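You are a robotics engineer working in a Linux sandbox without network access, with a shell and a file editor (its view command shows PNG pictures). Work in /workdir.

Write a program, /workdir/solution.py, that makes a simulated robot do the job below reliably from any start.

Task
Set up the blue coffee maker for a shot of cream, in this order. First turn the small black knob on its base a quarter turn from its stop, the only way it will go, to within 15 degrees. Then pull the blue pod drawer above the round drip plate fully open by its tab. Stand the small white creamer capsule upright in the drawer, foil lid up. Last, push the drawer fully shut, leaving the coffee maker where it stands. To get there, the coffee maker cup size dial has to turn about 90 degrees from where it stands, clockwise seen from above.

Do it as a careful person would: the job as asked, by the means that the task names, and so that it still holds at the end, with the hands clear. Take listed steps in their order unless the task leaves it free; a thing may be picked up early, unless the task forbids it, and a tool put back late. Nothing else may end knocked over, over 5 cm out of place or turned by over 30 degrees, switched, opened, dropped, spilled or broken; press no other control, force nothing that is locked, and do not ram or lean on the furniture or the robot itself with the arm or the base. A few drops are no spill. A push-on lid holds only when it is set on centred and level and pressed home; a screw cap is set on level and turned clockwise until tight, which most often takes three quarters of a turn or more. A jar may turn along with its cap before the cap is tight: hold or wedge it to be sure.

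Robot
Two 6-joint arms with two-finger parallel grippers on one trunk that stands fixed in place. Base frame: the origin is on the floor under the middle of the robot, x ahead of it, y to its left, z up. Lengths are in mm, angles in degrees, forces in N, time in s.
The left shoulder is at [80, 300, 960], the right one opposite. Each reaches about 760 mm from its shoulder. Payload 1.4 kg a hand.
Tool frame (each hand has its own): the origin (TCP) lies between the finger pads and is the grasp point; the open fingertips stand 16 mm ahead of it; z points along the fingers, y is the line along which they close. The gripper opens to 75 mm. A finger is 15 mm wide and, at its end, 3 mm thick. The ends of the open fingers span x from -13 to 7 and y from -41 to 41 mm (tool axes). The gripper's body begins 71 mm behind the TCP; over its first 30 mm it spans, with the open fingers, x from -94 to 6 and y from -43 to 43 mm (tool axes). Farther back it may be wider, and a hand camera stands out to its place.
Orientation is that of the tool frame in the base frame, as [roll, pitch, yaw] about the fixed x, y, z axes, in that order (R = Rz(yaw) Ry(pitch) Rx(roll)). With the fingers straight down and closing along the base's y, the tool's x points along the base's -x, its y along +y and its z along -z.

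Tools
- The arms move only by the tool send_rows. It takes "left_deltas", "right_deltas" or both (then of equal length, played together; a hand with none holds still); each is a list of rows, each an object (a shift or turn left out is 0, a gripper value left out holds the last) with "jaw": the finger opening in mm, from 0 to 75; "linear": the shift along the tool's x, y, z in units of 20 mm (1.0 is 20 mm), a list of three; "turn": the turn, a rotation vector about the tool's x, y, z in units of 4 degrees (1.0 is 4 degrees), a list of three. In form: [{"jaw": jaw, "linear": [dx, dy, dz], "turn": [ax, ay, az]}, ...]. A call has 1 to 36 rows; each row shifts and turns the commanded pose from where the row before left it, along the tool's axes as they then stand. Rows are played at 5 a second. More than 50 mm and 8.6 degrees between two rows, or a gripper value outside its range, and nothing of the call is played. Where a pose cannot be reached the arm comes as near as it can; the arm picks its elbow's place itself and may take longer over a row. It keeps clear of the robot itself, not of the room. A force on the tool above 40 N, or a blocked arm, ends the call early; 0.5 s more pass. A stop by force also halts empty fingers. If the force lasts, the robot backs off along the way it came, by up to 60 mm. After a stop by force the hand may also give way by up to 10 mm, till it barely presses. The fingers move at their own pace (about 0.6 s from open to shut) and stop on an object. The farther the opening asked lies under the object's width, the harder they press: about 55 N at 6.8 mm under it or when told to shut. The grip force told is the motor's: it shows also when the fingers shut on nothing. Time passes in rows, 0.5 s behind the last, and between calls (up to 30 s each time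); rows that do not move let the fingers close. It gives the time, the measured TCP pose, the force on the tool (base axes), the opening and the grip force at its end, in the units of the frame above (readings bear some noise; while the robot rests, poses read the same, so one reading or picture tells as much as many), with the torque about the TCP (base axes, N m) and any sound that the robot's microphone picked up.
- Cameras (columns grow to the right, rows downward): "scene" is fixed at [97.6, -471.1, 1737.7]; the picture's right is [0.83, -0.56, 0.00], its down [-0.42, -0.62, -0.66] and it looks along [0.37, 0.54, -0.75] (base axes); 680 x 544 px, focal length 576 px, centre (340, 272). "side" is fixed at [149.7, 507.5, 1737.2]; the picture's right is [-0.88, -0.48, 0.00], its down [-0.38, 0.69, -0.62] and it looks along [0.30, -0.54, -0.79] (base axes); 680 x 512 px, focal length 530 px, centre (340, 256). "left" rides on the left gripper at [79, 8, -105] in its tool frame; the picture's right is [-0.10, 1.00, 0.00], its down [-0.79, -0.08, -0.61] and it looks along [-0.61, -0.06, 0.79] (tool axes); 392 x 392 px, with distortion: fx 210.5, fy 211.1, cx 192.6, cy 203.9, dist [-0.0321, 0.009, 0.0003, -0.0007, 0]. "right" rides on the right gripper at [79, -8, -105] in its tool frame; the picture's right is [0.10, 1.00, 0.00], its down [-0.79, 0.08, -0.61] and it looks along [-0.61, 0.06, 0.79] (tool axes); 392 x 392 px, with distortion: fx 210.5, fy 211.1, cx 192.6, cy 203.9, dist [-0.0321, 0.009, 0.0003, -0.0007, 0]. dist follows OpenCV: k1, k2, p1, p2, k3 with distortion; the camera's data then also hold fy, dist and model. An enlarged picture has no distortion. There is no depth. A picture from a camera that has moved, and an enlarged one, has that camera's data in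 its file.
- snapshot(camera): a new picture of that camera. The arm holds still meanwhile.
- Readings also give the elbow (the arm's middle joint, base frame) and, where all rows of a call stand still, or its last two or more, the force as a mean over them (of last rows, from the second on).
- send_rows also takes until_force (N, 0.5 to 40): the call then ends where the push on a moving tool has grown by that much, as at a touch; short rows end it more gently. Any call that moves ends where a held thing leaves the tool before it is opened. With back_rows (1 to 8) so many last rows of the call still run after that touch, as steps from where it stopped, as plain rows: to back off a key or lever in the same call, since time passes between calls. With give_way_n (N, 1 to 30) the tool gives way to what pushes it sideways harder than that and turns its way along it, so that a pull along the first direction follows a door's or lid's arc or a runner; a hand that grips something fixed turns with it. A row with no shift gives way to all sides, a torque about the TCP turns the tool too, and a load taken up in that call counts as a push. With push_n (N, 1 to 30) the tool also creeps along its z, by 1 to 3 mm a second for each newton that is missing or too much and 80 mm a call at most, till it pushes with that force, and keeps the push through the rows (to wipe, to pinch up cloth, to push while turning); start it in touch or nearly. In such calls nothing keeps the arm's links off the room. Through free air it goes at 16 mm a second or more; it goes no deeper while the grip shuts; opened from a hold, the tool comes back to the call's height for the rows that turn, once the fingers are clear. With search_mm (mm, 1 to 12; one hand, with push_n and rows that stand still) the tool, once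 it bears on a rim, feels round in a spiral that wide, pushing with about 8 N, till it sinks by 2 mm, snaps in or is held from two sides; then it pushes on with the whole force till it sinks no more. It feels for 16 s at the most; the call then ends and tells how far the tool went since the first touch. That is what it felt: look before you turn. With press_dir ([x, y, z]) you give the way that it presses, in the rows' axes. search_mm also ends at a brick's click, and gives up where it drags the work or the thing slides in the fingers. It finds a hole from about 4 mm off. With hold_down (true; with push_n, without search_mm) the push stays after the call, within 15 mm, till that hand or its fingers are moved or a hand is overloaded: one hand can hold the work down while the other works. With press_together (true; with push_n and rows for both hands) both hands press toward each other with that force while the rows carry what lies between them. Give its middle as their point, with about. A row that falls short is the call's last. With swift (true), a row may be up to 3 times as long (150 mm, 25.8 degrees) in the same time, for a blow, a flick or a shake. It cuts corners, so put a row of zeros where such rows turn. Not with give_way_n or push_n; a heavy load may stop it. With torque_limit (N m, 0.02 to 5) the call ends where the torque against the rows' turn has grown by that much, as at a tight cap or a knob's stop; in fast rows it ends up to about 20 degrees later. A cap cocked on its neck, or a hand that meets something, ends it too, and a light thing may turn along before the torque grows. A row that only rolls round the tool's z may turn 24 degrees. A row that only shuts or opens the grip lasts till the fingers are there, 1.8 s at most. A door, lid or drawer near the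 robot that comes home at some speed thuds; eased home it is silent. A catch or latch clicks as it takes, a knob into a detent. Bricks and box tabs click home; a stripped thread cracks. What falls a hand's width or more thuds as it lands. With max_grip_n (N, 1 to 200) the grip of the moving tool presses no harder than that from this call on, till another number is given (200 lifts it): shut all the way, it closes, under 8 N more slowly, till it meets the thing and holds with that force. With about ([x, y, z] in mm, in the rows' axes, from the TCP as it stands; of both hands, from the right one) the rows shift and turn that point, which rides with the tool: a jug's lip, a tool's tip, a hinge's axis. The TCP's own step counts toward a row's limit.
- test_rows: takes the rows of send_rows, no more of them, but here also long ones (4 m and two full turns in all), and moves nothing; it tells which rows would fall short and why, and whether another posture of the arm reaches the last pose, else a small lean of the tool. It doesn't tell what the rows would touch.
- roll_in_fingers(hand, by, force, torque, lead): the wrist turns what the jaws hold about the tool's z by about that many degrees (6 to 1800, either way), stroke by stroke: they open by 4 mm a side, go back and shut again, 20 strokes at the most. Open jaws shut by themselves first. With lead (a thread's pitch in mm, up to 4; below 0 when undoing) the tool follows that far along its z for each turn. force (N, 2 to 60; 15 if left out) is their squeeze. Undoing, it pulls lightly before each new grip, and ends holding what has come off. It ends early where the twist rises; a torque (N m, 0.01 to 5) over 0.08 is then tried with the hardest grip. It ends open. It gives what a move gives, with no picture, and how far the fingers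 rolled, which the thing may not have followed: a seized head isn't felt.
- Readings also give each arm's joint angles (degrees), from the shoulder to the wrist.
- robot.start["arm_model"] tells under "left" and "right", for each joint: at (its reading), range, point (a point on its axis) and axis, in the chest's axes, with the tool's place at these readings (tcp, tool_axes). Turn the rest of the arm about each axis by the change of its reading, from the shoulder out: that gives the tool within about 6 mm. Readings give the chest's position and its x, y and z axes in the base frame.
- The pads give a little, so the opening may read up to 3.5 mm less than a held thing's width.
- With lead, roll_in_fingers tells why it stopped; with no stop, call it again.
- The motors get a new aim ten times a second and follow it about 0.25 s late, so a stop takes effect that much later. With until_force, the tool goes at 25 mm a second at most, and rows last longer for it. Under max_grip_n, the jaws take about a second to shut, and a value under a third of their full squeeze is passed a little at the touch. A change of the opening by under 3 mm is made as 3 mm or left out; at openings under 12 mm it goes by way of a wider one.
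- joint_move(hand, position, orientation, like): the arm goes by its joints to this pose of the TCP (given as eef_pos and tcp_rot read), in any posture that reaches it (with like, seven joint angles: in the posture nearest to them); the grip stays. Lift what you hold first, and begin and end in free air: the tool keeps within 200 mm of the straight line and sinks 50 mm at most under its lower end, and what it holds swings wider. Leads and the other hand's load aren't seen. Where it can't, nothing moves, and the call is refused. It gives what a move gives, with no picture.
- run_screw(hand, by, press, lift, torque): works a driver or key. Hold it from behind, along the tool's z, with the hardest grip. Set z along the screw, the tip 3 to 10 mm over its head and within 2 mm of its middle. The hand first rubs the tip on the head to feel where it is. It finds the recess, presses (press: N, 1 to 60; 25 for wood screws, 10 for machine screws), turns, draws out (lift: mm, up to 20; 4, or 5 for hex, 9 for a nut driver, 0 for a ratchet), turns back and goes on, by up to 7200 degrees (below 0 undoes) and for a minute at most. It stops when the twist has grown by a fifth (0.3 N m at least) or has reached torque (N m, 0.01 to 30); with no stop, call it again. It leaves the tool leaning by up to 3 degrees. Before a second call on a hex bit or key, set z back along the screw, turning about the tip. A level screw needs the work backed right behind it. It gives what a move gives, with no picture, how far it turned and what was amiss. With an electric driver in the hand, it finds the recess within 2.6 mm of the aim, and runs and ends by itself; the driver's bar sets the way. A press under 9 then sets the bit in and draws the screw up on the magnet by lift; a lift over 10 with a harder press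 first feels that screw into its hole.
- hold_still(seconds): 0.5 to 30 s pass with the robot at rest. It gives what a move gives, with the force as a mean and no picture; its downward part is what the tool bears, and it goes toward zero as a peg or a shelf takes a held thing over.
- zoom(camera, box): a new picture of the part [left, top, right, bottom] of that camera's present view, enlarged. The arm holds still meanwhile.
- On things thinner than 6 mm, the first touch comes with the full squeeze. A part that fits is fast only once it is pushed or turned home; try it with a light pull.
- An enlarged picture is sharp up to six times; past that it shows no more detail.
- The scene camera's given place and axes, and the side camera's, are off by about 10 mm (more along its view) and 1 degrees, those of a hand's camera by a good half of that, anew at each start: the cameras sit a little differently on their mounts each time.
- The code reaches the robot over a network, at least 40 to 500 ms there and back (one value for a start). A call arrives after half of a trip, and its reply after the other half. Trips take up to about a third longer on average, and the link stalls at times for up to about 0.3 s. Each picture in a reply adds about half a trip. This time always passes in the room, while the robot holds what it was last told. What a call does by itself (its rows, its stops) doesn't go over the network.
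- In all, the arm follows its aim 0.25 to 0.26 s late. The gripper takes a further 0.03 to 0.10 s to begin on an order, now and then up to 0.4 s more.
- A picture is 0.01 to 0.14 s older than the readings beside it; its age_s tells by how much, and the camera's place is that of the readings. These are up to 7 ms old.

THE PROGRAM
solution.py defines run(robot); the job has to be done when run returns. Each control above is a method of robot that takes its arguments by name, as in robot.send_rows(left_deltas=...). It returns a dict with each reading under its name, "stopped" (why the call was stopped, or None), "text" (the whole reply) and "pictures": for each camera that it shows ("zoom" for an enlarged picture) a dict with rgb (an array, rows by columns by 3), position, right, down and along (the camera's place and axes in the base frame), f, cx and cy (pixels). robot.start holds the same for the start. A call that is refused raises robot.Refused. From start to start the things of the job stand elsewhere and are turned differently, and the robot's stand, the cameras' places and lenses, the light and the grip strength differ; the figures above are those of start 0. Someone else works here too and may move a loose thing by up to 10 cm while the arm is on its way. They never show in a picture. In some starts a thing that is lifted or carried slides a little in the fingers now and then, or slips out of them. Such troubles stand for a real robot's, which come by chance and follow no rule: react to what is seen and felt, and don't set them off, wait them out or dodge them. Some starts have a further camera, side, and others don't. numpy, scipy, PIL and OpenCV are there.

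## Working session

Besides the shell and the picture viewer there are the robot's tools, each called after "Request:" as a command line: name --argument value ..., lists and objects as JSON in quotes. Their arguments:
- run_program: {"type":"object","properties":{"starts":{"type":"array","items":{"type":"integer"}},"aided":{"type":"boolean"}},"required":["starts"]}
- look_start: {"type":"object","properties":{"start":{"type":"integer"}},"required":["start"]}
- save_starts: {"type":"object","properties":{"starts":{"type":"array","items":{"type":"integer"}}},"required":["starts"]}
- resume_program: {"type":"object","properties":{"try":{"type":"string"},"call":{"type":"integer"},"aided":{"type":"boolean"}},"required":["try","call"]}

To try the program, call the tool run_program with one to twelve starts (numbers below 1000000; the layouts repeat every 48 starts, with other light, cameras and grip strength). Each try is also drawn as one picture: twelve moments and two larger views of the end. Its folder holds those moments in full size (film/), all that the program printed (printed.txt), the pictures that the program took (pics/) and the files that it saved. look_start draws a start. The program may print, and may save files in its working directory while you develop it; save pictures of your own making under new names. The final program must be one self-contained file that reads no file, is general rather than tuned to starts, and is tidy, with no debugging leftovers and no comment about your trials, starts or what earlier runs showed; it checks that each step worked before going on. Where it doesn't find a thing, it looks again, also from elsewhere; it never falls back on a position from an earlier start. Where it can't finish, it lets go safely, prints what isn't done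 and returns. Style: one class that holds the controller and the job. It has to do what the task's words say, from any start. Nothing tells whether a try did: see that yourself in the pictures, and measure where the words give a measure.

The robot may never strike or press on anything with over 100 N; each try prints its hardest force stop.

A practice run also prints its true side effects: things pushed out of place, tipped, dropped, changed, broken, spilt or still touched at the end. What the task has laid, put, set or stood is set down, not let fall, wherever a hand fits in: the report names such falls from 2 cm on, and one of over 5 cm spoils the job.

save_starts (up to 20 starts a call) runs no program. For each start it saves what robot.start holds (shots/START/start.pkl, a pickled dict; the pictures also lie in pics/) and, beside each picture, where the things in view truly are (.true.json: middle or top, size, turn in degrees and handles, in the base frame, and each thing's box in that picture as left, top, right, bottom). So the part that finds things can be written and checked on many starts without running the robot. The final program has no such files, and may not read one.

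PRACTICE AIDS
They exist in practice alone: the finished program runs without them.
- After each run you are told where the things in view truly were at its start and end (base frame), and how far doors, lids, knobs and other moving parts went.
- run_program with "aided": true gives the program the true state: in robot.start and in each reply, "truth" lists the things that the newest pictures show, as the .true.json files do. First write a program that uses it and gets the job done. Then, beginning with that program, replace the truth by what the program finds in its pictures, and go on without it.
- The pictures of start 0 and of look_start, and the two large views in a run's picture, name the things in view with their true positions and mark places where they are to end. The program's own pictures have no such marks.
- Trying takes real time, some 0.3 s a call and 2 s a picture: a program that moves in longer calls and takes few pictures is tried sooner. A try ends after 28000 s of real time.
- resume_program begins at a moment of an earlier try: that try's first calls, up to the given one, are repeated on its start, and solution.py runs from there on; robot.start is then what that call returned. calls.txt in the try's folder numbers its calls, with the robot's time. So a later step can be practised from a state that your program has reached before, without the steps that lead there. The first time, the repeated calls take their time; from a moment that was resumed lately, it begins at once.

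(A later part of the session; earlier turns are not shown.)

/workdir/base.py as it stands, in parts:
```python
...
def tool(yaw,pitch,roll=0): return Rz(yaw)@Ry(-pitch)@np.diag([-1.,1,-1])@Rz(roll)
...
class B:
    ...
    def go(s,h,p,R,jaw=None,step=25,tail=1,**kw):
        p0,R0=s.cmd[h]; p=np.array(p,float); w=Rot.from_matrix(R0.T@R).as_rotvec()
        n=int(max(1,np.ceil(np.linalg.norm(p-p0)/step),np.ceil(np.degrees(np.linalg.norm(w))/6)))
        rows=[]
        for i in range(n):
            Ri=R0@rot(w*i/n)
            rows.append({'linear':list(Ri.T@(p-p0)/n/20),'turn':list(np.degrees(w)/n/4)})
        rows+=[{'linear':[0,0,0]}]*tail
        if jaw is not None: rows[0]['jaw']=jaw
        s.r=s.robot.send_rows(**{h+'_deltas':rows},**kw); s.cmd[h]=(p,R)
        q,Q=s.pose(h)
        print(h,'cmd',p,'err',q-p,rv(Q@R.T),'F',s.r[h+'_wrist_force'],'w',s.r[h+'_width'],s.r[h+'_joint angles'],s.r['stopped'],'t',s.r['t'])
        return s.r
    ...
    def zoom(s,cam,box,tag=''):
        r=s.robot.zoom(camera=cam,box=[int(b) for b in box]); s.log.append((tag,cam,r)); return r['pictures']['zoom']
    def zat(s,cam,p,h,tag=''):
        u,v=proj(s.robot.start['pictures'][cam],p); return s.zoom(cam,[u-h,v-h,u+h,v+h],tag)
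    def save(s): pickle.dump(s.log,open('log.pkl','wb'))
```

View /workdir/pics/a.png

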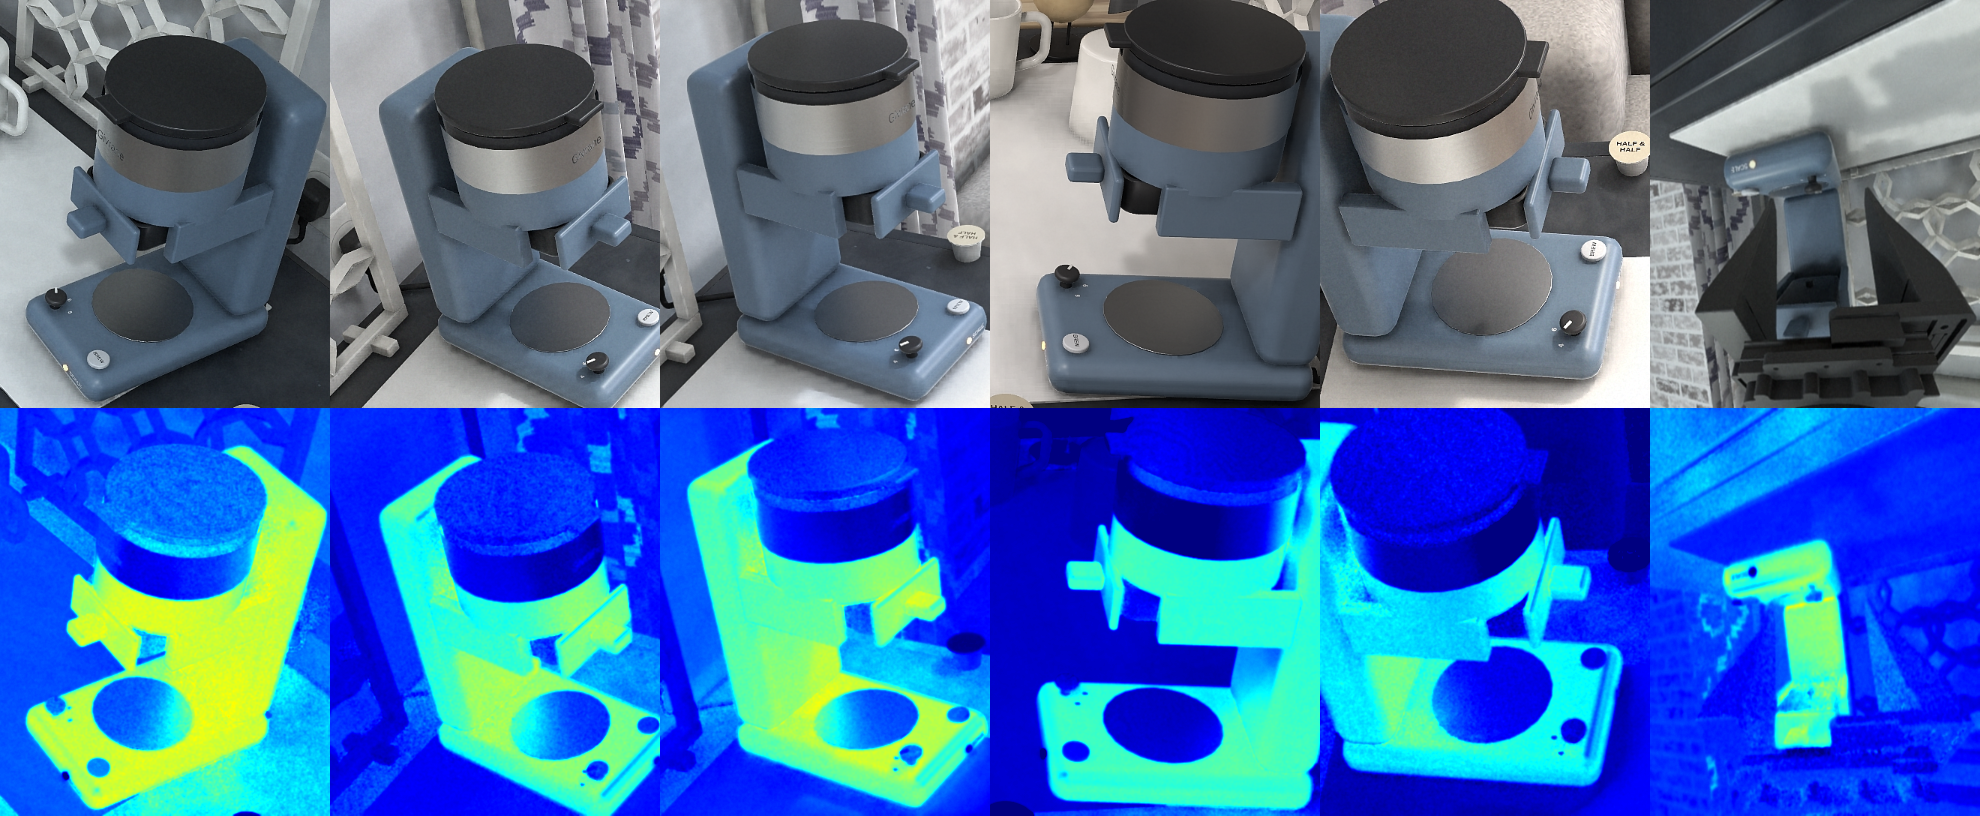

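```bash
cd /workdir; cat > vis.py <<'E'
import numpy as np, cv2, itertools
from scipy.spatial import ConvexHull
from scipy.spatial.transform import Rotation as Rot
def rot(v): return Rot.from_rotvec(v).as_matrix()
def Rz(d): return rot([0,0,np.radians(d)])
OCT=np.array([(i,j,3-i-j) for i in range(4) for j in range(4-i)],float); OCT/=np.linalg.norm(OCT,axis=1)[:,None]
def box(x0,x1,y0,y1,z0,z1,r):
    mid=np.array([x0+x1,y0+y1,z0+z1])/2; half=np.array([x1-x0,y1-y0,z1-z0])/2-r
    return np.vstack([mid+(half+r*OCT)*s for s in itertools.product((-1,1),repeat=3)])
def lathe(x,y,*rings,n=32):
    a=np.arange(n)*2*np.pi/n
    return np.vstack([np.c_[x+r*np.cos(a),y+r*np.sin(a),np.full(n,z)] for r,z in rings])
OUT,BLUE,BLACK,STEEL,WHITE,HAND=range(6)
P0=dict(bx0=-98.5,bx1=98.5,by=62,bz0=3,bz1=34,br=12, cx0=52,cx1=98,cy=58,cz1=270,cr=12,
  hx=-1,hr=56,hz0=187,hz1=220,hz2=258,sr=56.5,lr=58,lz=280,
  rx0=-28,ry=50,rz0=149,rz1=187, px0=-68,px1=-62,py=45,pz0=148,pz1=187,
  tx0=-96,ty=12,tz0=161,tz1=177,tr=4, ux0=-60,ux1=38,uy=41,uz0=154,uz1=183,
  dx=-16,dr=42,dz=36, kr=9,kz0=46,kz1=53,ks=4.5,kx=-77,ky=36, wx=-78,wy=-38,wr=9.5,wz=39)
def shapes(p,opened=0):
    g=type('g',(),p); o=np.array([-opened,0,0])
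    return [(BLUE,box(g.bx0,g.bx1,-g.by,g.by,g.bz0,g.bz1,g.br)),
     (BLUE,box(g.cx0,g.cx1,-g.cy,g.cy,g.bz1-4,g.cz1,g.cr)),
     (BLUE,lathe(g.hx,0,(g.hr,g.hz0),(g.hr,g.hz1))),
     (STEEL,lathe(g.hx,0,(g.sr,g.hz1),(g.sr,g.hz2))),
     (BLACK,lathe(g.hx,0,(g.sr,g.hz2),(g.lr,g.lz))),
     (BLUE,box(g.rx0,g.cx0+8,g.ry-8,g.ry,g.rz0,g.rz1,1.5)),
     (BLUE,box(g.rx0,g.cx0+8,-g.ry,8-g.ry,g.rz0,g.rz1,1.5)),
     (BLUE,box(g.px0,g.px1,-g.py,g.py,g.pz0,g.pz1,2)+o),
     (BLUE,box(g.tx0,g.px0+1,-g.ty,g.ty,g.tz0,g.tz1,g.tr)+o),
     (BLACK,box(g.px1,g.ux1,-g.uy,g.uy,g.uz0,g.uz1,3)+o),
     (STEEL,lathe(g.dx,0,(g.dr,g.bz1),(g.dr,g.dz))),
     (BLACK,lathe(g.kx,g.ky,(g.kr-2,g.kz0),(g.kr,g.kz0+2),(g.kr,g.kz1-2),(g.kr-2,g.kz1),n=16)),
     (BLACK,lathe(g.kx,g.ky,(g.ks,g.bz1),(g.ks,g.kz0),n=16)),
     (WHITE,lathe(g.wx,g.wy,(g.wr,g.bz1),(g.wr,g.wz),n=16))]
class Part:
    def __init__(s,m,v):
        s.m=m;s.v=v; s.pl=np.unique(np.round(ConvexHull(v).equations,5),axis=0)
class Cam:
    """camera in the model's frame"""
    def __init__(s,pic,R=np.eye(3),t=np.zeros(3)):
        A=np.array([pic['right'],pic['down'],pic['along']]).T; u,_,w=np.linalg.svd(A); A=u@w
        s.R=R.T@A; s.c=R.T@(pic['position']-t); s.f=pic['f']; s.pp=np.array([pic['cx'],pic['cy']]); s.size=pic['rgb'].shape[1::-1]
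    def proj(s,P):
        q=(P-s.c)@s.R; return s.pp+s.f*q[...,:2]/np.maximum(q[...,2:],1)
    def rays(s,uv): return np.c_[(uv-s.pp)/s.f,np.ones(len(uv))]@s.R.T
def cast(parts,cam,uv):
    D=cam.rays(uv); best=np.full(len(uv),np.inf); who=np.full(len(uv),-1)
    for k,p in enumerate(parts):
        q=cam.proj(p.v); i=np.flatnonzero(((uv>=q.min(0))&(uv<=q.max(0))).all(1))
        if not len(i): continue
        a=D[i]@p.pl[:,:3].T; t=-(p.pl[:,:3]@cam.c+p.pl[:,3])/np.where(np.abs(a)<1e-9,1e-9,a)
        t0=np.where(a<0,t,0).max(1); t1=np.where(a>=0,t,np.inf).min(1)
        hit=(t0<t1)&(t0<best[i]); best[i[hit]]=t0[hit]; who[i[hit]]=k
    return who,best
def contour(parts,cam,gap=5):
    S=[]
    for k,p in enumerate(parts):
        if p.m==HAND: continue
        q=cam.proj(p.v); h=cv2.convexHull(q.astype(np.float32),returnPoints=False)[:,0]; g=np.roll(h,-1)
        e=q[g]-q[h]; ln=np.linalg.norm(e,axis=1)+1e-9; cum=np.r_[0,np.cumsum(ln)]
        at=np.linspace(0,cum[-1],int(np.clip(cum[-1]/gap,16,600)),endpoint=False); j=np.searchsorted(cum,at,'right')-1
        n=np.c_[e[j,1],-e[j,0]]/ln[j,None]; n*=np.sign(np.sum(n*(q[h[j]]-q[h].mean(0)),1))[:,None]
        t=(at-cum[j])/ln[j]; z0=(p.v[h[j]]-cam.c)@cam.R[:,2]; z1=(p.v[g[j]]-cam.c)@cam.R[:,2]; t=t*z0/(t*z0+(1-t)*z1)
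        S.append(np.c_[np.full(len(j),k),h[j],g[j],t,n,p.v[h[j]]*(1-t[:,None])+p.v[g[j]]*t[:,None]])
    S=np.vstack(S); uv=cam.proj(S[:,6:9]); ok=((uv>6)&(uv<np.array(cam.size)-7)).all(1); S=S[ok];uv=uv[ok]
    mats=np.array([p.m for p in parts]+[OUT]); n=S[:,4:6]
    w,_=cast(parts,cam,np.vstack([uv-0.3*n,uv+0.7*n,uv-2.5*n,uv+2.5*n])); w=w.reshape(4,-1); m=mats[w]
    ok=(w[0]==S[:,0])&(m[0]==m[2])&(m[1]==m[3])&(m[0]!=m[1])&(m[1]!=HAND)&((m[0]==BLUE)|(m[1]==BLUE))
    return S[ok],np.where(m[0]==BLUE,1.,-1.)[ok]
def feats(rgb):
    f=cv2.GaussianBlur(rgb.astype(np.float32),(0,0),0.8)
    return np.dstack([f,np.log((f[...,2]+12)/(f[...,0]+12))])
def measure(F,uv,n,sg,L):
    W=3; t=np.arange(-L-W-3,L+W+4); q=(uv[:,None]+t[:,None]*n[:,None]).astype(np.float32)
    tan=np.c_[-n[:,1],n[:,0]].astype(np.float32)[:,None]
    A=sum(cv2.remap(F,q+k*tan,None,cv2.INTER_LINEAR,borderMode=cv2.BORDER_REPLICATE) for k in(-1,0,1))/3
    b=A[...,3]*sg[:,None]; c=np.arange(W+3,len(t)-W-3)
    sc=sum(b[:,c-k]-b[:,c+k] for k in range(1,W+1))/W
    j=np.argmax(sc*(1-0.3*(t[c]/L)**2),1); r=np.arange(len(uv)); s=sc[r,j]; j=c[j]
    prof=A[r[:,None],j[:,None]+np.arange(-3,4)][...,:3]; d=prof[:,0]-prof[:,-1]
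    a=np.clip(np.einsum('ijk,ik->ij',prof-prof[:,-1:],d)/(np.sum(d*d,1)[:,None]+1e-6),0,1)
    return t[j]+a.sum(1)-3.5, np.clip((s-0.04)/0.12,0,1)
def jac(cam,P,n):
    q=(P-cam.c)@cam.R; z=q[:,2]
    g=np.c_[n,-np.sum(n*q[:,:2],1)/z]*(cam.f/z)[:,None]@cam.R.T
    return np.c_[g,np.cross(P-MID,g)]
MID=np.array([-40.,0,110])
def move(cam,d):
    D=rot(d[3:]); cam.c=D.T@(cam.c-MID-d[:3])+MID; cam.R=D.T@cam.R
def refine(parts,cam,F,Ls=(20,14,10,6,4,3,3)):
    for L in Ls:
        S,sg=contour(parts,cam); P,n=S[:,6:9],S[:,4:6]
        r,w=measure(F,cam.proj(P),n,sg,L); J=jac(cam,P,n); d=np.zeros(6)
        for c in (L,L/2,L/3,L/4,L/4):
            ww=w/(1+((r-J@d)/max(c,0.8))**2)**2
            d=np.linalg.solve(J.T@(J*ww[:,None])+np.diag([.01]*3+[300]*3),J.T@(ww*r))
        move(cam,d)
    e=np.abs(r-J@d); return np.mean(w*(e<1.5)),len(r)
def draw(parts,cam,rgb,sc=1):
    im=cv2.resize(rgb,None,fx=sc,fy=sc,interpolation=cv2.INTER_CUBIC)[...,::-1].copy(); S,sg=contour(parts,cam,4)
    for (u,v),s in zip(cam.proj(S[:,6:9]),sg): cv2.circle(im,(int(((u+.5)*sc-.5)*16),int(((v+.5)*sc-.5)*16)),10,(0,0,255) if s>0 else (0,255,0),-1,cv2.LINE_AA,4)
    return im
E
cat > t1.py <<'E'
from vis import *
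import pickle
parts=[Part(*x) for x in shapes(P0)]
ims=[]
for s,k in ((0,0),(4,0),(26,0)):
    L=pickle.load(open(f'runs/005_start{s}/log.pkl','rb')); r=[r for t,c,r in L if t=='whole'][k]
    d=np.array([t for t in r['truth'] if 'dial' in t['name']][0]['centre']); R=Rz(-7); t=d-R@[-77,36,44]
    pic=r['pictures']['zoom']; cam=Cam(pic,R,t); print(refine(parts,cam,feats(pic['rgb']),(40,30,20,14,10,6,4,3)))
    ims.append(draw(parts,cam,pic['rgb'],1.5)[:,170:850])
cv2.imwrite('pics/a.png',np.hstack(ims))
E
time python3 t1.py
```

```text
(np.float64(0.41684569296285506), 489)
(np.float64(0.29609245417245855), 503)
(np.float64(0.3546978872064863), 595)
real	0m1.234s
user	0m1.921s
sys	0m0.183s
```

View /workdir/pics/a.png

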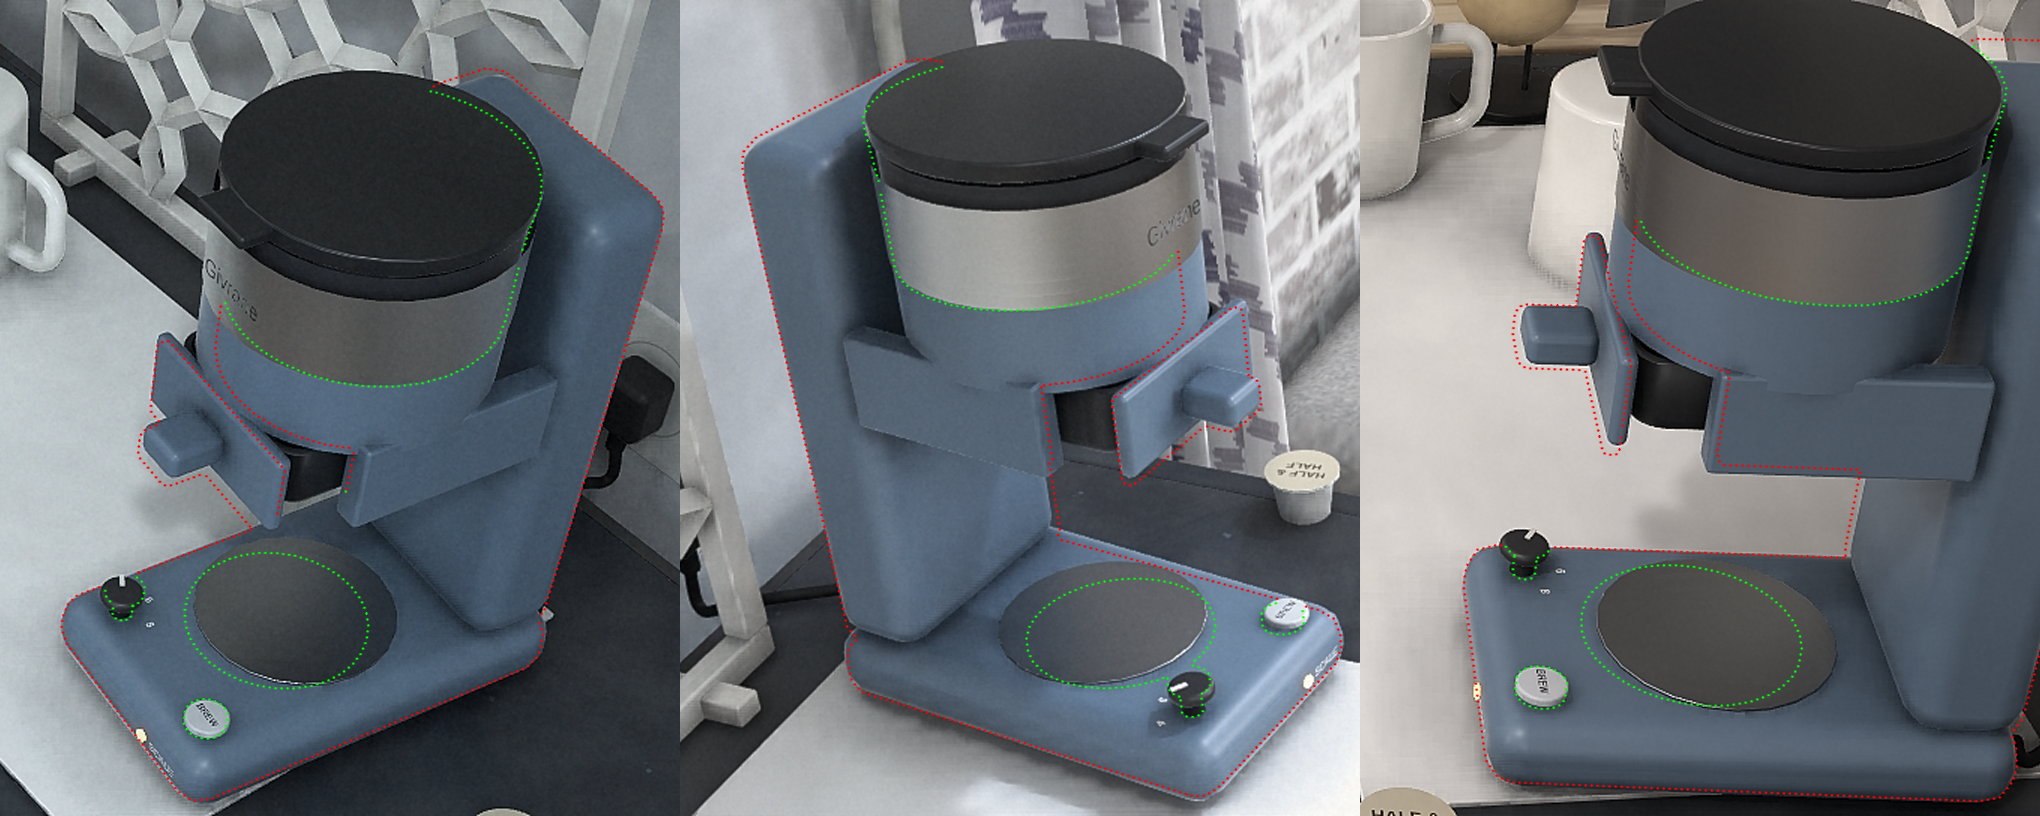

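```bash
cd /workdir; python3 - <<'E'
import pickle,cv2,numpy as np
from scipy.spatial.transform import Rotation as Rot
np.set_printoptions(precision=3,suppress=True,linewidth=160)
for s in range(4):
    d=pickle.load(open(f'shots/{s}/start.pkl','rb'))
    for h in ('left','right'):
        c=d['pictures'][h];R=Rot.from_euler('xyz',d[h+'_tcp_rot'],degrees=True).as_matrix()
        print(s,h,R.T@(c['position']-d[h+'_eef_pos']),R.T@c['along'],R.T@c['right'],c['f'],c['fy'],c['cx'],c['cy'],c['dist'],c['rgb'].shape)
E
cat base.py > solution.py; cat >> solution.py <<'E'
def run(robot):
    b=B(robot)
    d=np.array(b.T['coffee maker cup size dial']['centre'])
    M=lambda f,l,z: np.r_[d[:2],0]+Rz(-7)@np.array([-(f-77),l-36,z])
    for h,sg in (('left',1),('right',-1)):
        b.go(h,[330,280*sg,960],tool(0,25))
        b.go(h,[380,250*sg,1080],tool(-15*sg,55))
        p=M(200,120*sg,1100)
        b.go(h,p,tool(-20*sg+(10 if sg<0 else 0),55 if sg>0 else 65))
        for j in (75,45,10):
            b.go(h,*b.cmd[h],jaw=j,tail=3)
            b.zoom(h,[0,0,392,392],'full'); b.zoom(h,[110,130,290,310],'tips')
        b.go(h,*b.cmd[h],jaw=75,tail=3)
        b.zat('scene',p-50*b.cmd[h][1][:,2],75,'out')
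    b.save()
E
sed -i "s/^        print(h,'cmd'/        if 0: print(h,'cmd'/" solution.py
```

```text
0 left [  77.116    8.514 -105.17 ] [-0.61  -0.06   0.791] [-0.099  0.995 -0.001] 210.5 211.1 192.6 203.9 [-0.032  0.009  0.    -0.001  0.   ] (392, 392, 3)
0 right [  79.731   -7.41  -105.08 ] [-0.61  0.06  0.79] [ 0.097  0.995 -0.001] 210.5 211.1 192.6 203.9 [-0.032  0.009  0.    -0.001  0.   ] (392, 392, 3)
1 left [  80.667    8.735 -105.207] [-0.609 -0.059  0.791] [-0.094  0.996  0.001] 210.5 211.1 192.6 203.9 [-0.032  0.009  0.    -0.001  0.   ] (392, 392, 3)
1 right [  79.269   -7.85  -104.999] [-0.609  0.06   0.791] [0.1   0.995 0.001] 210.5 211.1 192.6 203.9 [-0.032  0.009  0.    -0.001  0.   ] (392, 392, 3)
2 left [  77.658    8.527 -105.179] [-0.611 -0.059  0.789] [-0.096  0.995  0.001] 210.5 211.1 192.6 203.9 [-0.032  0.009  0.    -0.001  0.   ] (392, 392, 3)
2 right [  79.42    -7.498 -105.205] [-0.611  0.061  0.79 ] [0.099 0.995 0.001] 210.5 211.1 192.6 203.9 [-0.032  0.009  0.    -0.001  0.   ] (392, 392, 3)
3 left [  80.781    6.582 -105.171] [-0.609 -0.058  0.791] [-0.097  0.995 -0.001] 210.5 211.1 192.6 203.9 [-0.032  0.009  0.    -0.001  0.   ] (392, 392, 3)
3 right [  79.215   -7.678 -105.606] [-0.609  0.06   0.791] [ 0.097  0.995 -0.001] 210.5 211.1 192.6 203.9 [-0.032  0.009  0.    -0.001  0.   ] (392, 392, 3)
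```

Request:
run_program --starts '[0,26]' --aided true

```text
start 0: the program ran to its end; ended at 26 s after 28 calls; force stops 0; side effects: none; picture: runs/006_start0/film.png
truly, at the start (base frame, mm): coffee maker cup size dial middle [569.0, 49.0, 997.0], turned to 0.0 degrees (shut 0.0, open 120.0); coffee maker pod drawer middle [610.0, 8.0, 1119.0], slid to 0.0 (shut 0.0, open 95.0); plain creamer cup middle [629.0, -141.0, 962.0], turned -18.0 degrees; sideboard drawer middle [581.0, 205.0, 804.0], slid to 0.0 (shut 0.0, open 254.0); mug middle [589.0, 450.0, 1002.0], turned 0.0 degrees; silicone bar mat middle [625.0, 225.0, 951.0], turned 0.0 degrees; coffee maker brew button middle [559.0, -24.0, 989.0], slid to -0.0 (shut 0.0, open 3.0); mug middle [695.0, 332.0, 1001.0], turned -75.0 degrees; coffee maker middle [641.0, 4.0, 1088.0], turned -97.0 degrees
truly, at the end (base frame, mm): coffee maker cup size dial middle [569.0, 49.0, 997.0], turned to 0.0 degrees (shut 0.0, open 120.0); coffee maker pod drawer middle [610.0, 8.0, 1119.0], slid to 0.0 (shut 0.0, open 95.0); plain creamer cup middle [629.0, -141.0, 962.0], turned -18.0 degrees; inside of the coffee maker pod drawer top [630.0, 6.0, 1111.0], turned -97.0 degrees; coffee maker brew button middle [559.0, -24.0, 989.0], slid to -0.0 (shut 0.0, open 3.0); silicone bar mat middle [625.0, 225.0, 951.0], turned 0.0 degrees; coffee maker water lid middle [633.0, 5.0, 1229.0], turned to -0.0 degrees (shut 0.0, open 100.0); coffee maker middle [641.0, 4.0, 1088.0], turned -97.0 degrees; mug middle [695.0, 332.0, 1001.0], turned -75.0 degrees; sideboard drawer middle [581.0, 205.0, 804.0], slid to 0.0 (shut 0.0, open 254.0); mug middle [589.0, 450.0, 1002.0], turned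 0.0 degrees; lattice panel middle [803.0, 220.0, 1115.0], turned -90.0 degrees; coffee maker cord middle [800.0, -11.0, 957.0]; coffee maker plug middle [864.0, 10.0, 1000.0], turned -90.0 degrees; quail figurine middle [683.0, 550.0, 1025.0], turned 170.0 degrees
truly, parts that move: coffee maker cup size dial turns from 0 (shut) to 120 (open) degrees: 0 at the start, 0 to 0 on the way, 0 at the end; coffee maker pod drawer slides from 0 (shut) to 95 (open) mm: 0 at the start, 0 to 0 on the way, 0 at the end; sideboard drawer slides from 0 (shut) to 254 (open) mm: 0 at the start, 0 to 0 on the way, 0 at the end; coffee maker brew button slides from 0 (shut) to 3 (open) mm: -0 at the start, -0 to -0 on the way, -0 at the end; coffee maker water lid turns from 0 (shut) to 100 (open) degrees: -0 at the start, -0 to -0 on the way, -0 at the end

start 26: the program ran to its end; ended at 44 s after 28 calls; force stops 0; side effects: none; picture: runs/006_start26/film.png
truly, at the start (base frame, mm): coffee maker cup size dial middle [669.0, 99.0, 997.0], turned to 0.0 degrees (shut 0.0, open 120.0); coffee maker pod drawer middle [710.0, 58.0, 1119.0], slid to 0.0 (shut 0.0, open 95.0); plain creamer cup middle [598.0, -27.0, 962.0], turned -8.0 degrees; sideboard drawer middle [681.0, 255.0, 804.0], slid to 0.0 (shut 0.0, open 254.0); silicone bar mat middle [725.0, 275.0, 951.0], turned 0.0 degrees; mug middle [689.0, 500.0, 1002.0], turned 0.0 degrees; coffee maker brew button middle [659.0, 26.0, 989.0], slid to -0.0 (shut 0.0, open 3.0); mug middle [795.0, 382.0, 1001.0], turned -75.0 degrees
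truly, at the end (base frame, mm): coffee maker cup size dial middle [669.0, 99.0, 997.0], turned to 0.0 degrees (shut 0.0, open 120.0); coffee maker pod drawer middle [710.0, 58.0, 1119.0], slid to 0.0 (shut 0.0, open 95.0); plain creamer cup middle [598.0, -27.0, 962.0], turned -8.0 degrees; coffee maker brew button middle [659.0, 26.0, 989.0], slid to -0.0 (shut 0.0, open 3.0); silicone bar mat middle [725.0, 275.0, 951.0], turned 0.0 degrees; coffee maker water lid middle [733.0, 55.0, 1229.0], turned to -0.0 degrees (shut 0.0, open 100.0); coffee maker middle [741.0, 54.0, 1088.0], turned -97.0 degrees; mug middle [795.0, 382.0, 1001.0], turned -75.0 degrees; sideboard drawer middle [681.0, 255.0, 804.0], slid to 0.0 (shut 0.0, open 254.0); mug middle [689.0, 500.0, 1002.0], turned 0.0 degrees; lattice panel middle [903.0, 270.0, 1115.0], turned -90.0 degrees; coffee maker cord middle [900.0, 39.0, 957.0]; coffee maker plug middle [964.0, 60.0, 1000.0], turned -90.0 degrees
truly, parts that move: coffee maker cup size dial turns from 0 (shut) to 120 (open) degrees: 0 at the start, 0 to 0 on the way, 0 at the end; coffee maker pod drawer slides from 0 (shut) to 95 (open) mm: 0 at the start, 0 to 0 on the way, 0 at the end; sideboard drawer slides from 0 (shut) to 254 (open) mm: 0 at the start, 0 to 0 on the way, 0 at the end; coffee maker brew button slides from 0 (shut) to 3 (open) mm: -0 at the start, -0 to -0 on the way, -0 at the end; coffee maker water lid turns from 0 (shut) to 100 (open) degrees: -0 at the start, -0 to -0 on the way, -0 at the end
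```

```bash
cd /workdir; python3 - <<'E'
import pickle,cv2,numpy as np
ims=[]
for s in (0,26):
    L=pickle.load(open(f'runs/006_start{s}/log.pkl','rb'))
    g=lambda h,t:[r['pictures']['zoom']['rgb'] for a,c,r in L if a==t and c==h]
    ims.append(np.hstack([g('left','full')[0],g('left','tips')[0],g('left','tips')[1],g('left','tips')[2],g('right','tips')[0]]))
M=np.vstack(ims); M=(255*(M/255.)**0.6).astype(np.uint8)
cv2.imwrite('pics/a.png',M[...,::-1])
E
```

```text
(no output)
```

View /workdir/pics/a.png

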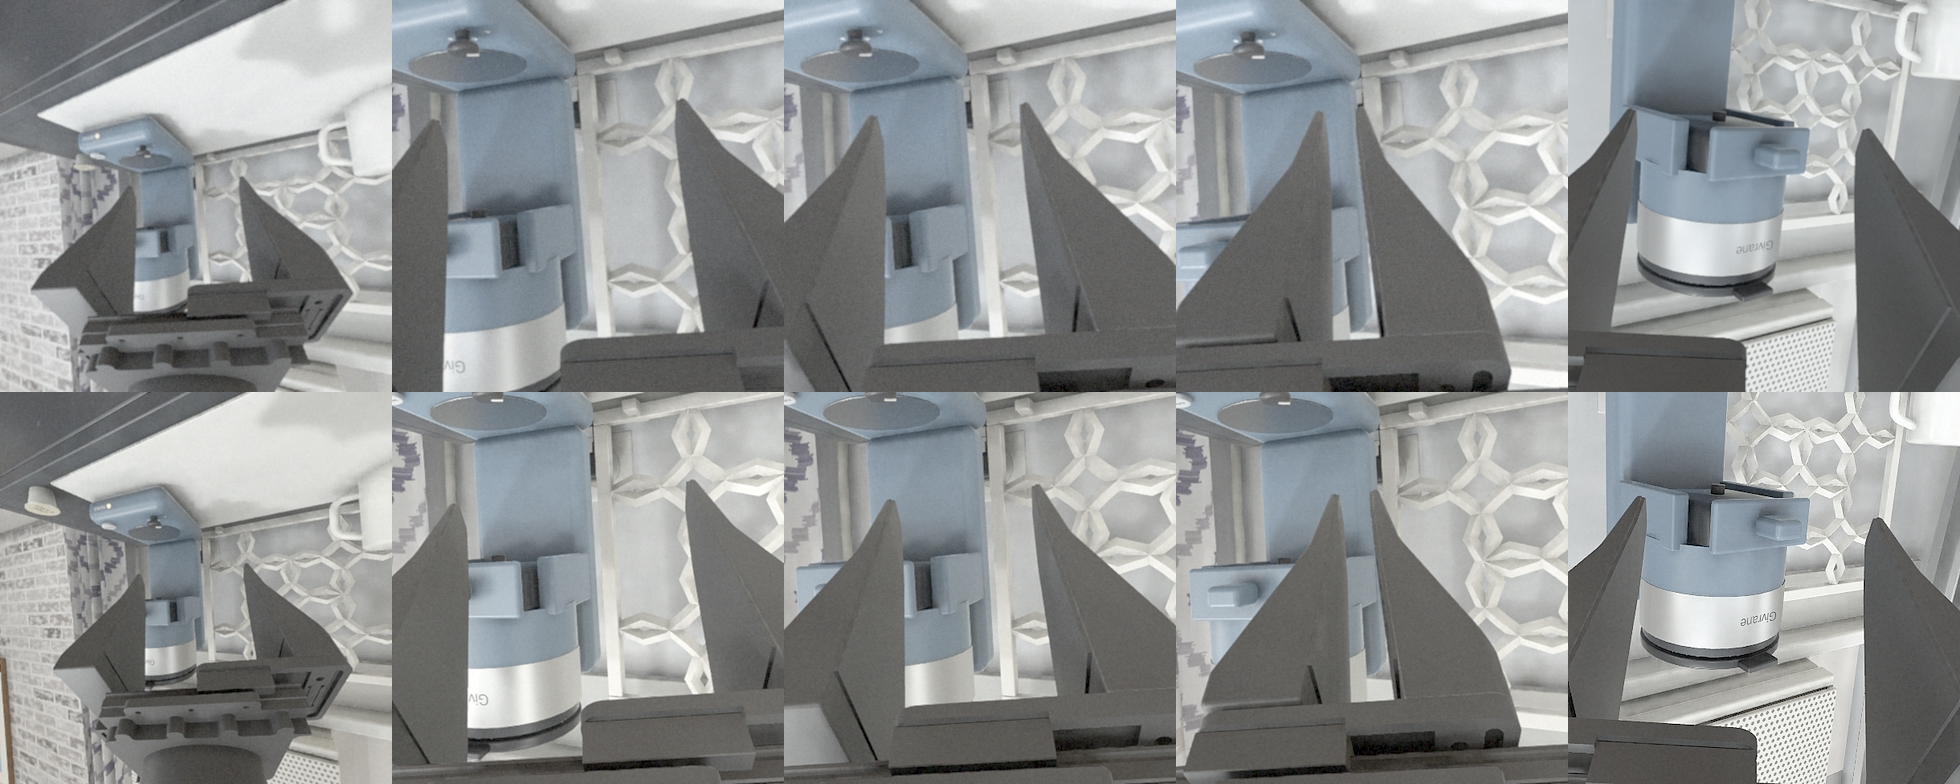

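```bash
cd /workdir; cat > t2.py <<'E'
from vis import *
import pickle
from scipy.optimize import least_squares
np.set_printoptions(precision=2,suppress=True,linewidth=160)
V0=np.array([[6,26,-55],[6.5,7,-8],[7,2,16],[7,0,16],[-2,0,15],[-40,0,-28]],float)
def pts(V,w):
    P=[];T=[];ID=[]
    for sg in (1,-1):
        Q=V*[1,sg,1]+[0,sg*w/2,0]
        for i,n in enumerate((14,10,3,5,20)):
            t=(np.arange(n)+.5)/n
            P.append(Q[i]+t[:,None]*(Q[i+1]-Q[i])); T.append(np.tile((Q[i+1]-Q[i])*sg,(n,1)))
    return np.vstack(P),np.vstack(T)
def camof(o,e):
    c=Cam(o['pic'],o['R'],o['p']); c.c=c.c+e[:3]; c.R=rot(np.radians(e[3:]))@c.R; return c
def meas(o,cam,V,L):
    P,T=pts(V,o['w']); uv=cam.proj(P); t=cam.proj(P+1e-3*T)-uv; t/=np.linalg.norm(t,axis=1)[:,None]; n=np.c_[t[:,1],-t[:,0]]*-1
    r,w=measure(o['F'],uv,n,np.ones(len(n)),L); w=w*((uv>5)&(uv<386)).all(1)
    return uv+r[:,None]*n,n,w
obs=[];k=0
for s in (0,26):
    L=pickle.load(open(f'runs/006_start{s}/log.pkl','rb'))
    for h in('left','right'):
        for a,c,r in L:
            if c==h:
                pic=r['pictures']['zoom'];F=feats(pic['rgb']);F[...,3]=-np.log(F[...,:3].mean(2)+12)*0.5
                obs.append(dict(pic=pic,F=F,k=k,w=r[h+'_width'],p=np.array(r[h+'_eef_pos']),R=Rot.from_euler('xyz',r[h+'_tcp_rot'],degrees=True).as_matrix()))
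        k+=1
def un(x):
    V=V0+x[:18].reshape(6,3); return V,x[18:].reshape(-1,6)
x=np.zeros(18+6*k)
sig=np.array([[3,8,.1],[3,3,8],[.5,1,.5],[.3,.1,.3],[4,.1,1],[10,.1,.1]])
for L in (25,18,12,8,5,3,3):
    V,E=un(x); M=[meas(o,camof(o,E[o['k']]),V,L) for o in obs]
    def res(x):
        V,E=un(x)
        return np.concatenate([np.sum((camof(o,E[o['k']]).proj(pts(V,o['w'])[0])-m[0])*m[1],1)*m[2] for o,m in zip(obs,M)]+[(x[:18].reshape(6,3)/sig).ravel(),(E/[3,3,3,.35,.35,.35]).ravel()])
    x=least_squares(res,x,loss='soft_l1',f_scale=max(L/5,.7),max_nfev=15).x
    print(L,np.median(np.abs(res(x))))
V,E=un(x);print(V);print(E)
ims=[]
for o in [obs[i] for i in (0,1,5,19)]:
    im=cv2.resize((255*(o['pic']['rgb']/255.)**.6).astype(np.uint8),None,fx=1.3,fy=1.3)[...,::-1].copy()
    for u,v in camof(o,E[o['k']]).proj(pts(V,o['w'])[0]): cv2.circle(im,(int(u*1.3+.5),int(v*1.3+.5)),1,(0,0,255),-1)
    ims.append(im)
cv2.imwrite('pics/a.png',np.hstack(ims))
E
time python3 t2.py
```

```text
Traceback (most recent call last):
  File "/workdir/t2.py", line 27, in <module>
    obs.append(dict(pic=pic,F=F,k=k,w=r[h+'_width'],p=np.array(r[h+'_eef_pos']),R=Rot.from_euler('xyz',r[h+'_tcp_rot'],degrees=True).as_matrix()))
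                                      ~^^^^^^^^^^^^
KeyError: 'left_width'

real	0m0.529s
user	0m0.552s
sys	0m0.123s
```

View /workdir/pics/a.png

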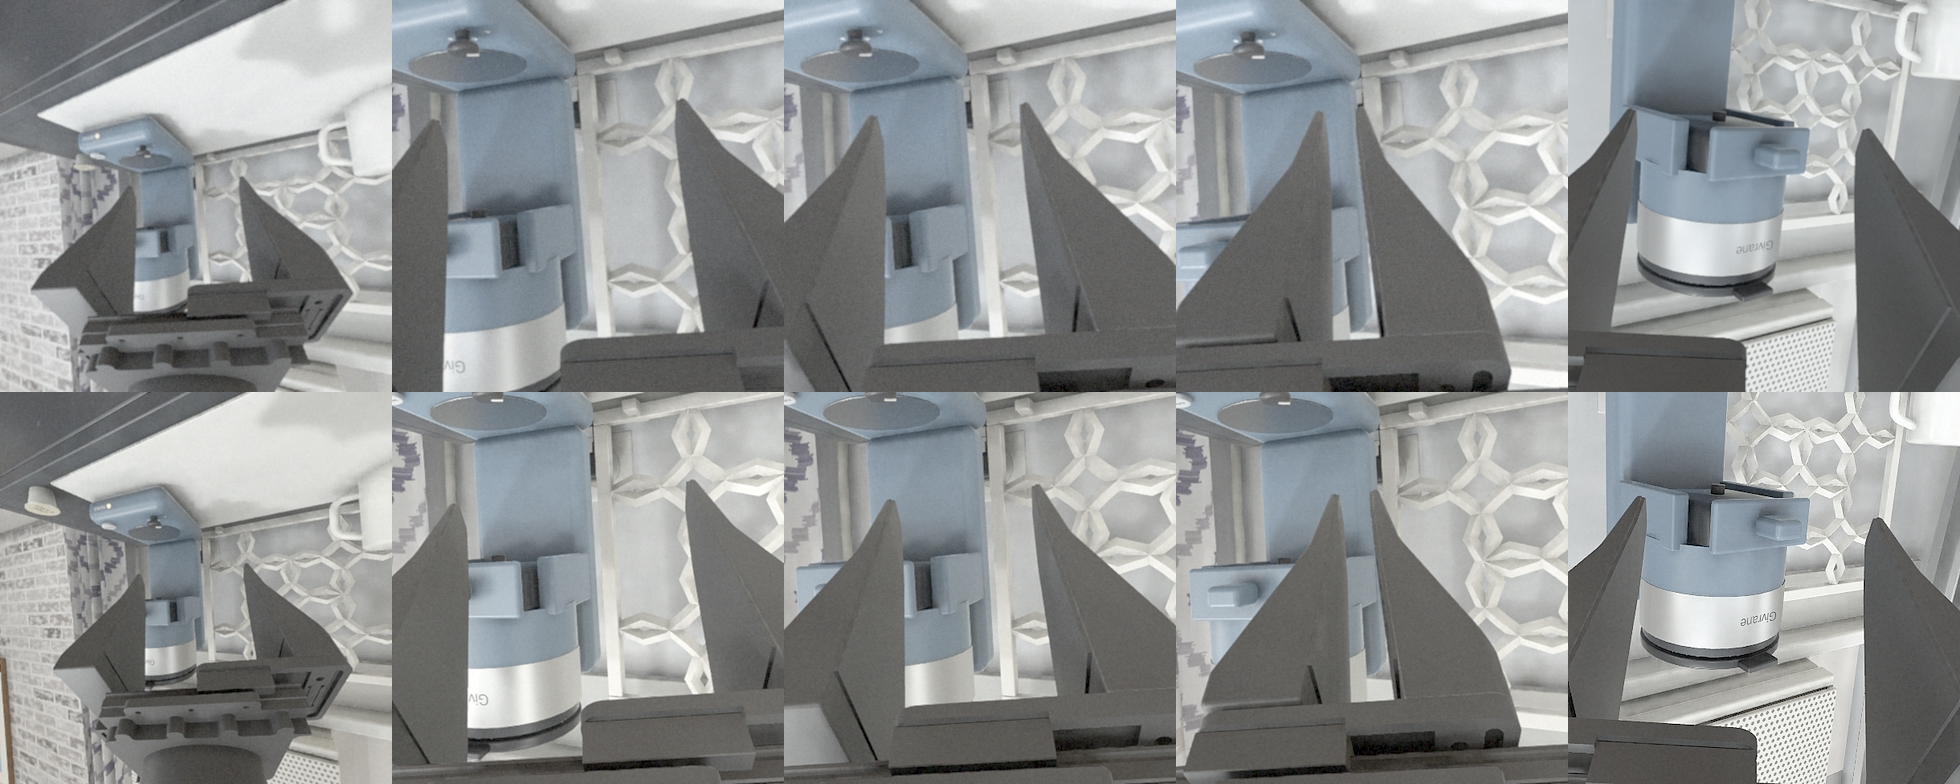

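```bash
cd /workdir; python3 - <<'E'
import pickle,cv2,numpy as np
from scipy.spatial.transform import Rotation as Rot
np.set_printoptions(precision=4,suppress=True,linewidth=160)
L=pickle.load(open('runs/004_start5/log.pkl','rb'))
print(list(L[0][2]),list(L[1][2]))
for h in ('left','right'):
  A=[]
  for s in range(40):
    d=pickle.load(open(f'shots/{s}/start.pkl','rb'))
    c=d['pictures'][h];R=Rot.from_euler('xyz',d[h+'_tcp_rot'],degrees=True).as_matrix()
    A.append(np.r_[R.T@(c['position']-d[h+'_eef_pos']),R.T@c['right'],R.T@c['down'],R.T@c['along'],c['f'],c['cx']])
  print(np.mean(A,0),np.std(A,0))
E
```

```text
['stopped', 'text', 'taken', 'truth', 'pictures'] ['stopped', 'text', '0.97 times; it has an f, cx and cy of its own', 'truth', 'pictures']
[  79.1654    8.0226 -105.0279   -0.0973    0.9952   -0.       -0.787    -0.0769   -0.6122   -0.6093   -0.0596    0.7907  210.5     192.6   ] [1.421  1.2486 0.819  0.0011 0.0001 0.0012 0.0006 0.0013 0.0007 0.0007 0.001  0.0005 0.     0.    ]
[  79.2461   -7.8171 -105.1397    0.0977    0.9952    0.0001   -0.787     0.0773   -0.6121   -0.6091    0.0597    0.7908  210.5     192.6   ] [0.2578 0.1842 0.1606 0.0011 0.0001 0.0011 0.0006 0.0012 0.0007 0.0007 0.001  0.0005 0.     0.    ]
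```

```bash
cd /workdir; cat >> vis.py <<'E'
def mount(h):
    s=1 if h=='left' else -1
    A=np.array([[-0.0975*s,0.9952,0],[-0.787,-0.077*s,-0.6122],[-0.6092,-0.0597*s,0.7908]]).T; u,_,w=np.linalg.svd(A)
    return np.array([79.2,7.8*s,-105.1]),u@w
def toolpose(pic,h):
    c=Cam(pic); p,A=mount(h); R=c.R@A.T; return c.c-R@p,R
E
python3 - <<'E'
s=open('/workdir/t2.py').read()
s=s.replace("w=r[h+'_width'],p=np.array(r[h+'_eef_pos']),R=Rot.from_euler('xyz',r[h+'_tcp_rot'],degrees=True).as_matrix()","w=(75,45,10)[len(obs)%6//2],p=toolpose(pic,h)[0],R=toolpose(pic,h)[1]")
open('/workdir/t2.py','w').write(s)
E
time python3 t2.py
```

```text
25 0.48526386624790285
18 0.2850878542442412
12 0.2563555739618849
8 0.2370856484993326
5 0.2250597984133379
3 0.21397652828586816
3 0.21351197857405194
[[  7.56  25.59 -55.  ]
 [  7.23   7.54 -10.79]
 [  7.2    2.66  16.29]
 [  6.83   0.01  16.02]
 [ -6.1   -0.41  13.  ]
 [-44.13   1.91 -28.  ]]
[[ 0.78  3.12 -1.6  -0.4   0.28 -0.36]
 [ 7.08 -3.24 -5.28 -0.68  0.23 -0.36]
 [ 2.61  1.84 -8.    0.22 -0.12  1.04]
 [ 6.64 -4.38 -4.95  0.1  -0.32 -0.27]]
real	0m13.128s
user	0m16.094s
sys	0m0.384s
```

View /workdir/pics/a.png

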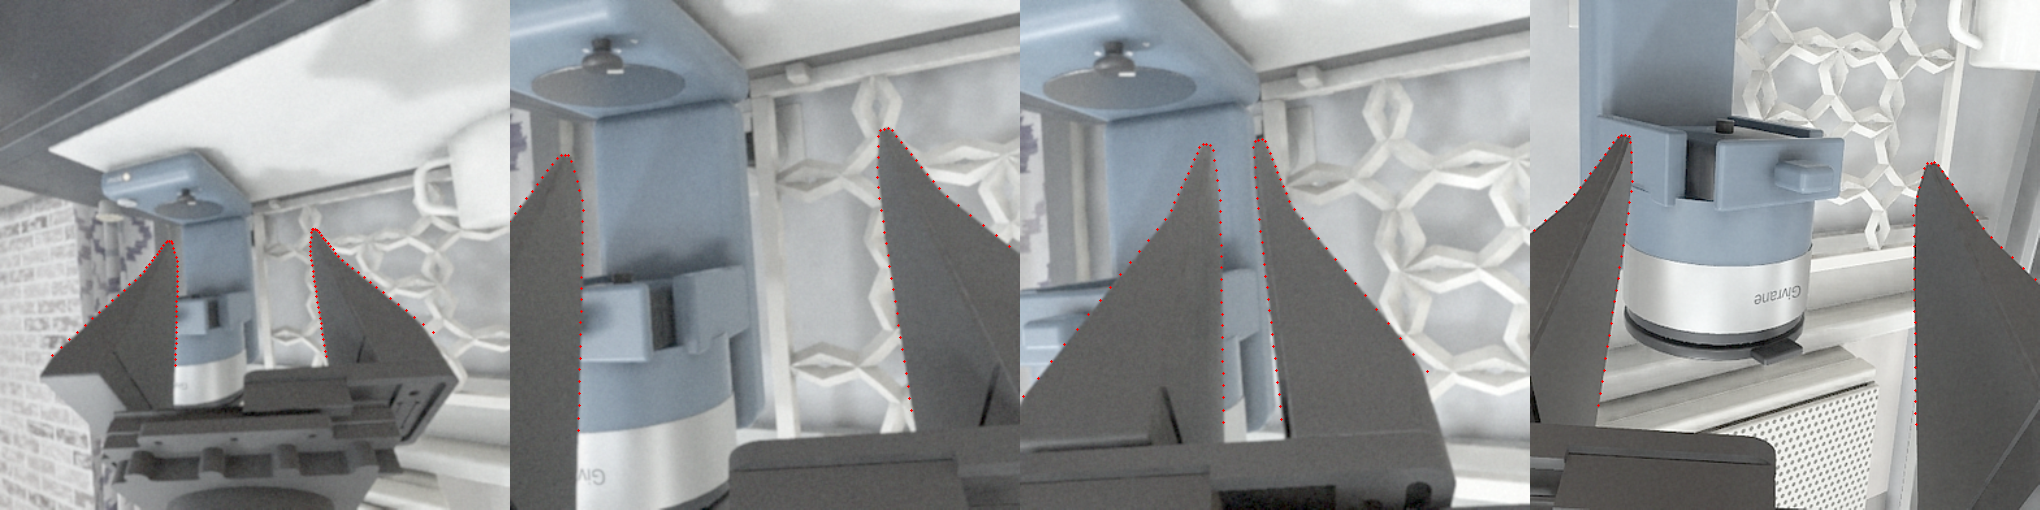

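```bash
cd /workdir; cat > t3.py <<'E'
exec(open('t2.py').read().split('obs=[]')[0])
V=np.array([[7.56,25.59,-55],[7.23,7.54,-10.79],[7.2,2.66,16.29],[6.83,0,16.02],[-6.1,-.41,13],[-44.13,1.91,-28]])
from scipy.ndimage import map_coordinates
EE=[]
for s in range(40):
    d=pickle.load(open(f'shots/{s}/start.pkl','rb'))
    for h in('left','right'):
        c=dict(d['pictures'][h]); K=np.array([[c['f'],0,c['cx']],[0,c['fy'],c['cy']],[0,0,1]]);K2=K.copy();K2[1,1]=c['f']
        c['rgb']=cv2.undistort(c['rgb'],K,c['dist'],None,K2)
        g=np.log(cv2.GaussianBlur(c['rgb'].astype(np.float32).mean(2),(0,0),.8)+12); gx=cv2.Sobel(g,-1,1,0)/8;gy=cv2.Sobel(g,-1,0,1)/8
        o=dict(pic=c,p=toolpose(c,h)[0],R=toolpose(c,h)[1]); P,T=pts(V,75); cam=camof(o,np.zeros(6))
        t=cam.proj(P+1e-3*T)-cam.proj(P); t/=np.linalg.norm(t,axis=1)[:,None]
        def sc(E):
            uv=cam.proj(P[None]-E[:,None]); a=map_coordinates(gx,[uv[...,1],uv[...,0]],order=1);b=map_coordinates(gy,[uv[...,1],uv[...,0]],order=1)
            return np.tanh(np.abs(a*t[:,1]-b*t[:,0])/0.04).mean(1)
        E=np.array(list(itertools.product(np.arange(-18,18.1,1),np.arange(-10,10.1,1),np.arange(-20,20.1,1.5))))
        e=E[np.argmax(sc(E))]; E=e+np.array(list(itertools.product(np.arange(-2,2.1,.25),repeat=3))); S=sc(E); EE.append(np.r_[E[np.argmax(S)],S.max()])
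EE=np.array(EE);ok=EE[:,3]>0.55;print(ok.sum());print(np.median(EE[ok],0),EE[ok].mean(0),EE[ok].std(0),EE[ok].min(0),EE[ok].max(0));print(EE[[0,1,52,53]]); print(np.linalg.eigh(np.cov(EE[ok,:3].T)))
E
time python3 t3.py
```

```text
80
[0.75 0.5  1.   0.87] [0.89 1.09 0.9  0.86] [4.69 4.03 5.91 0.05] [ -9.75  -8.25 -11.25   0.64] [16.75  9.75 15.    0.95]
[[ 0.75  5.   -1.25  0.88]
 [ 7.25 -1.   -5.25  0.77]
 [ 2.5  -0.25 -9.25  0.9 ]
 [ 6.75 -4.25 -6.5   0.91]]
EighResult(eigenvalues=array([10.86, 16.03, 47.23]), eigenvectors=array([[ 0.83, -0.01, -0.56],
       [ 0.07, -0.99,  0.12],
       [ 0.56,  0.14,  0.82]]))
real	0m43.479s
user	0m30.554s
sys	0m13.206s
```

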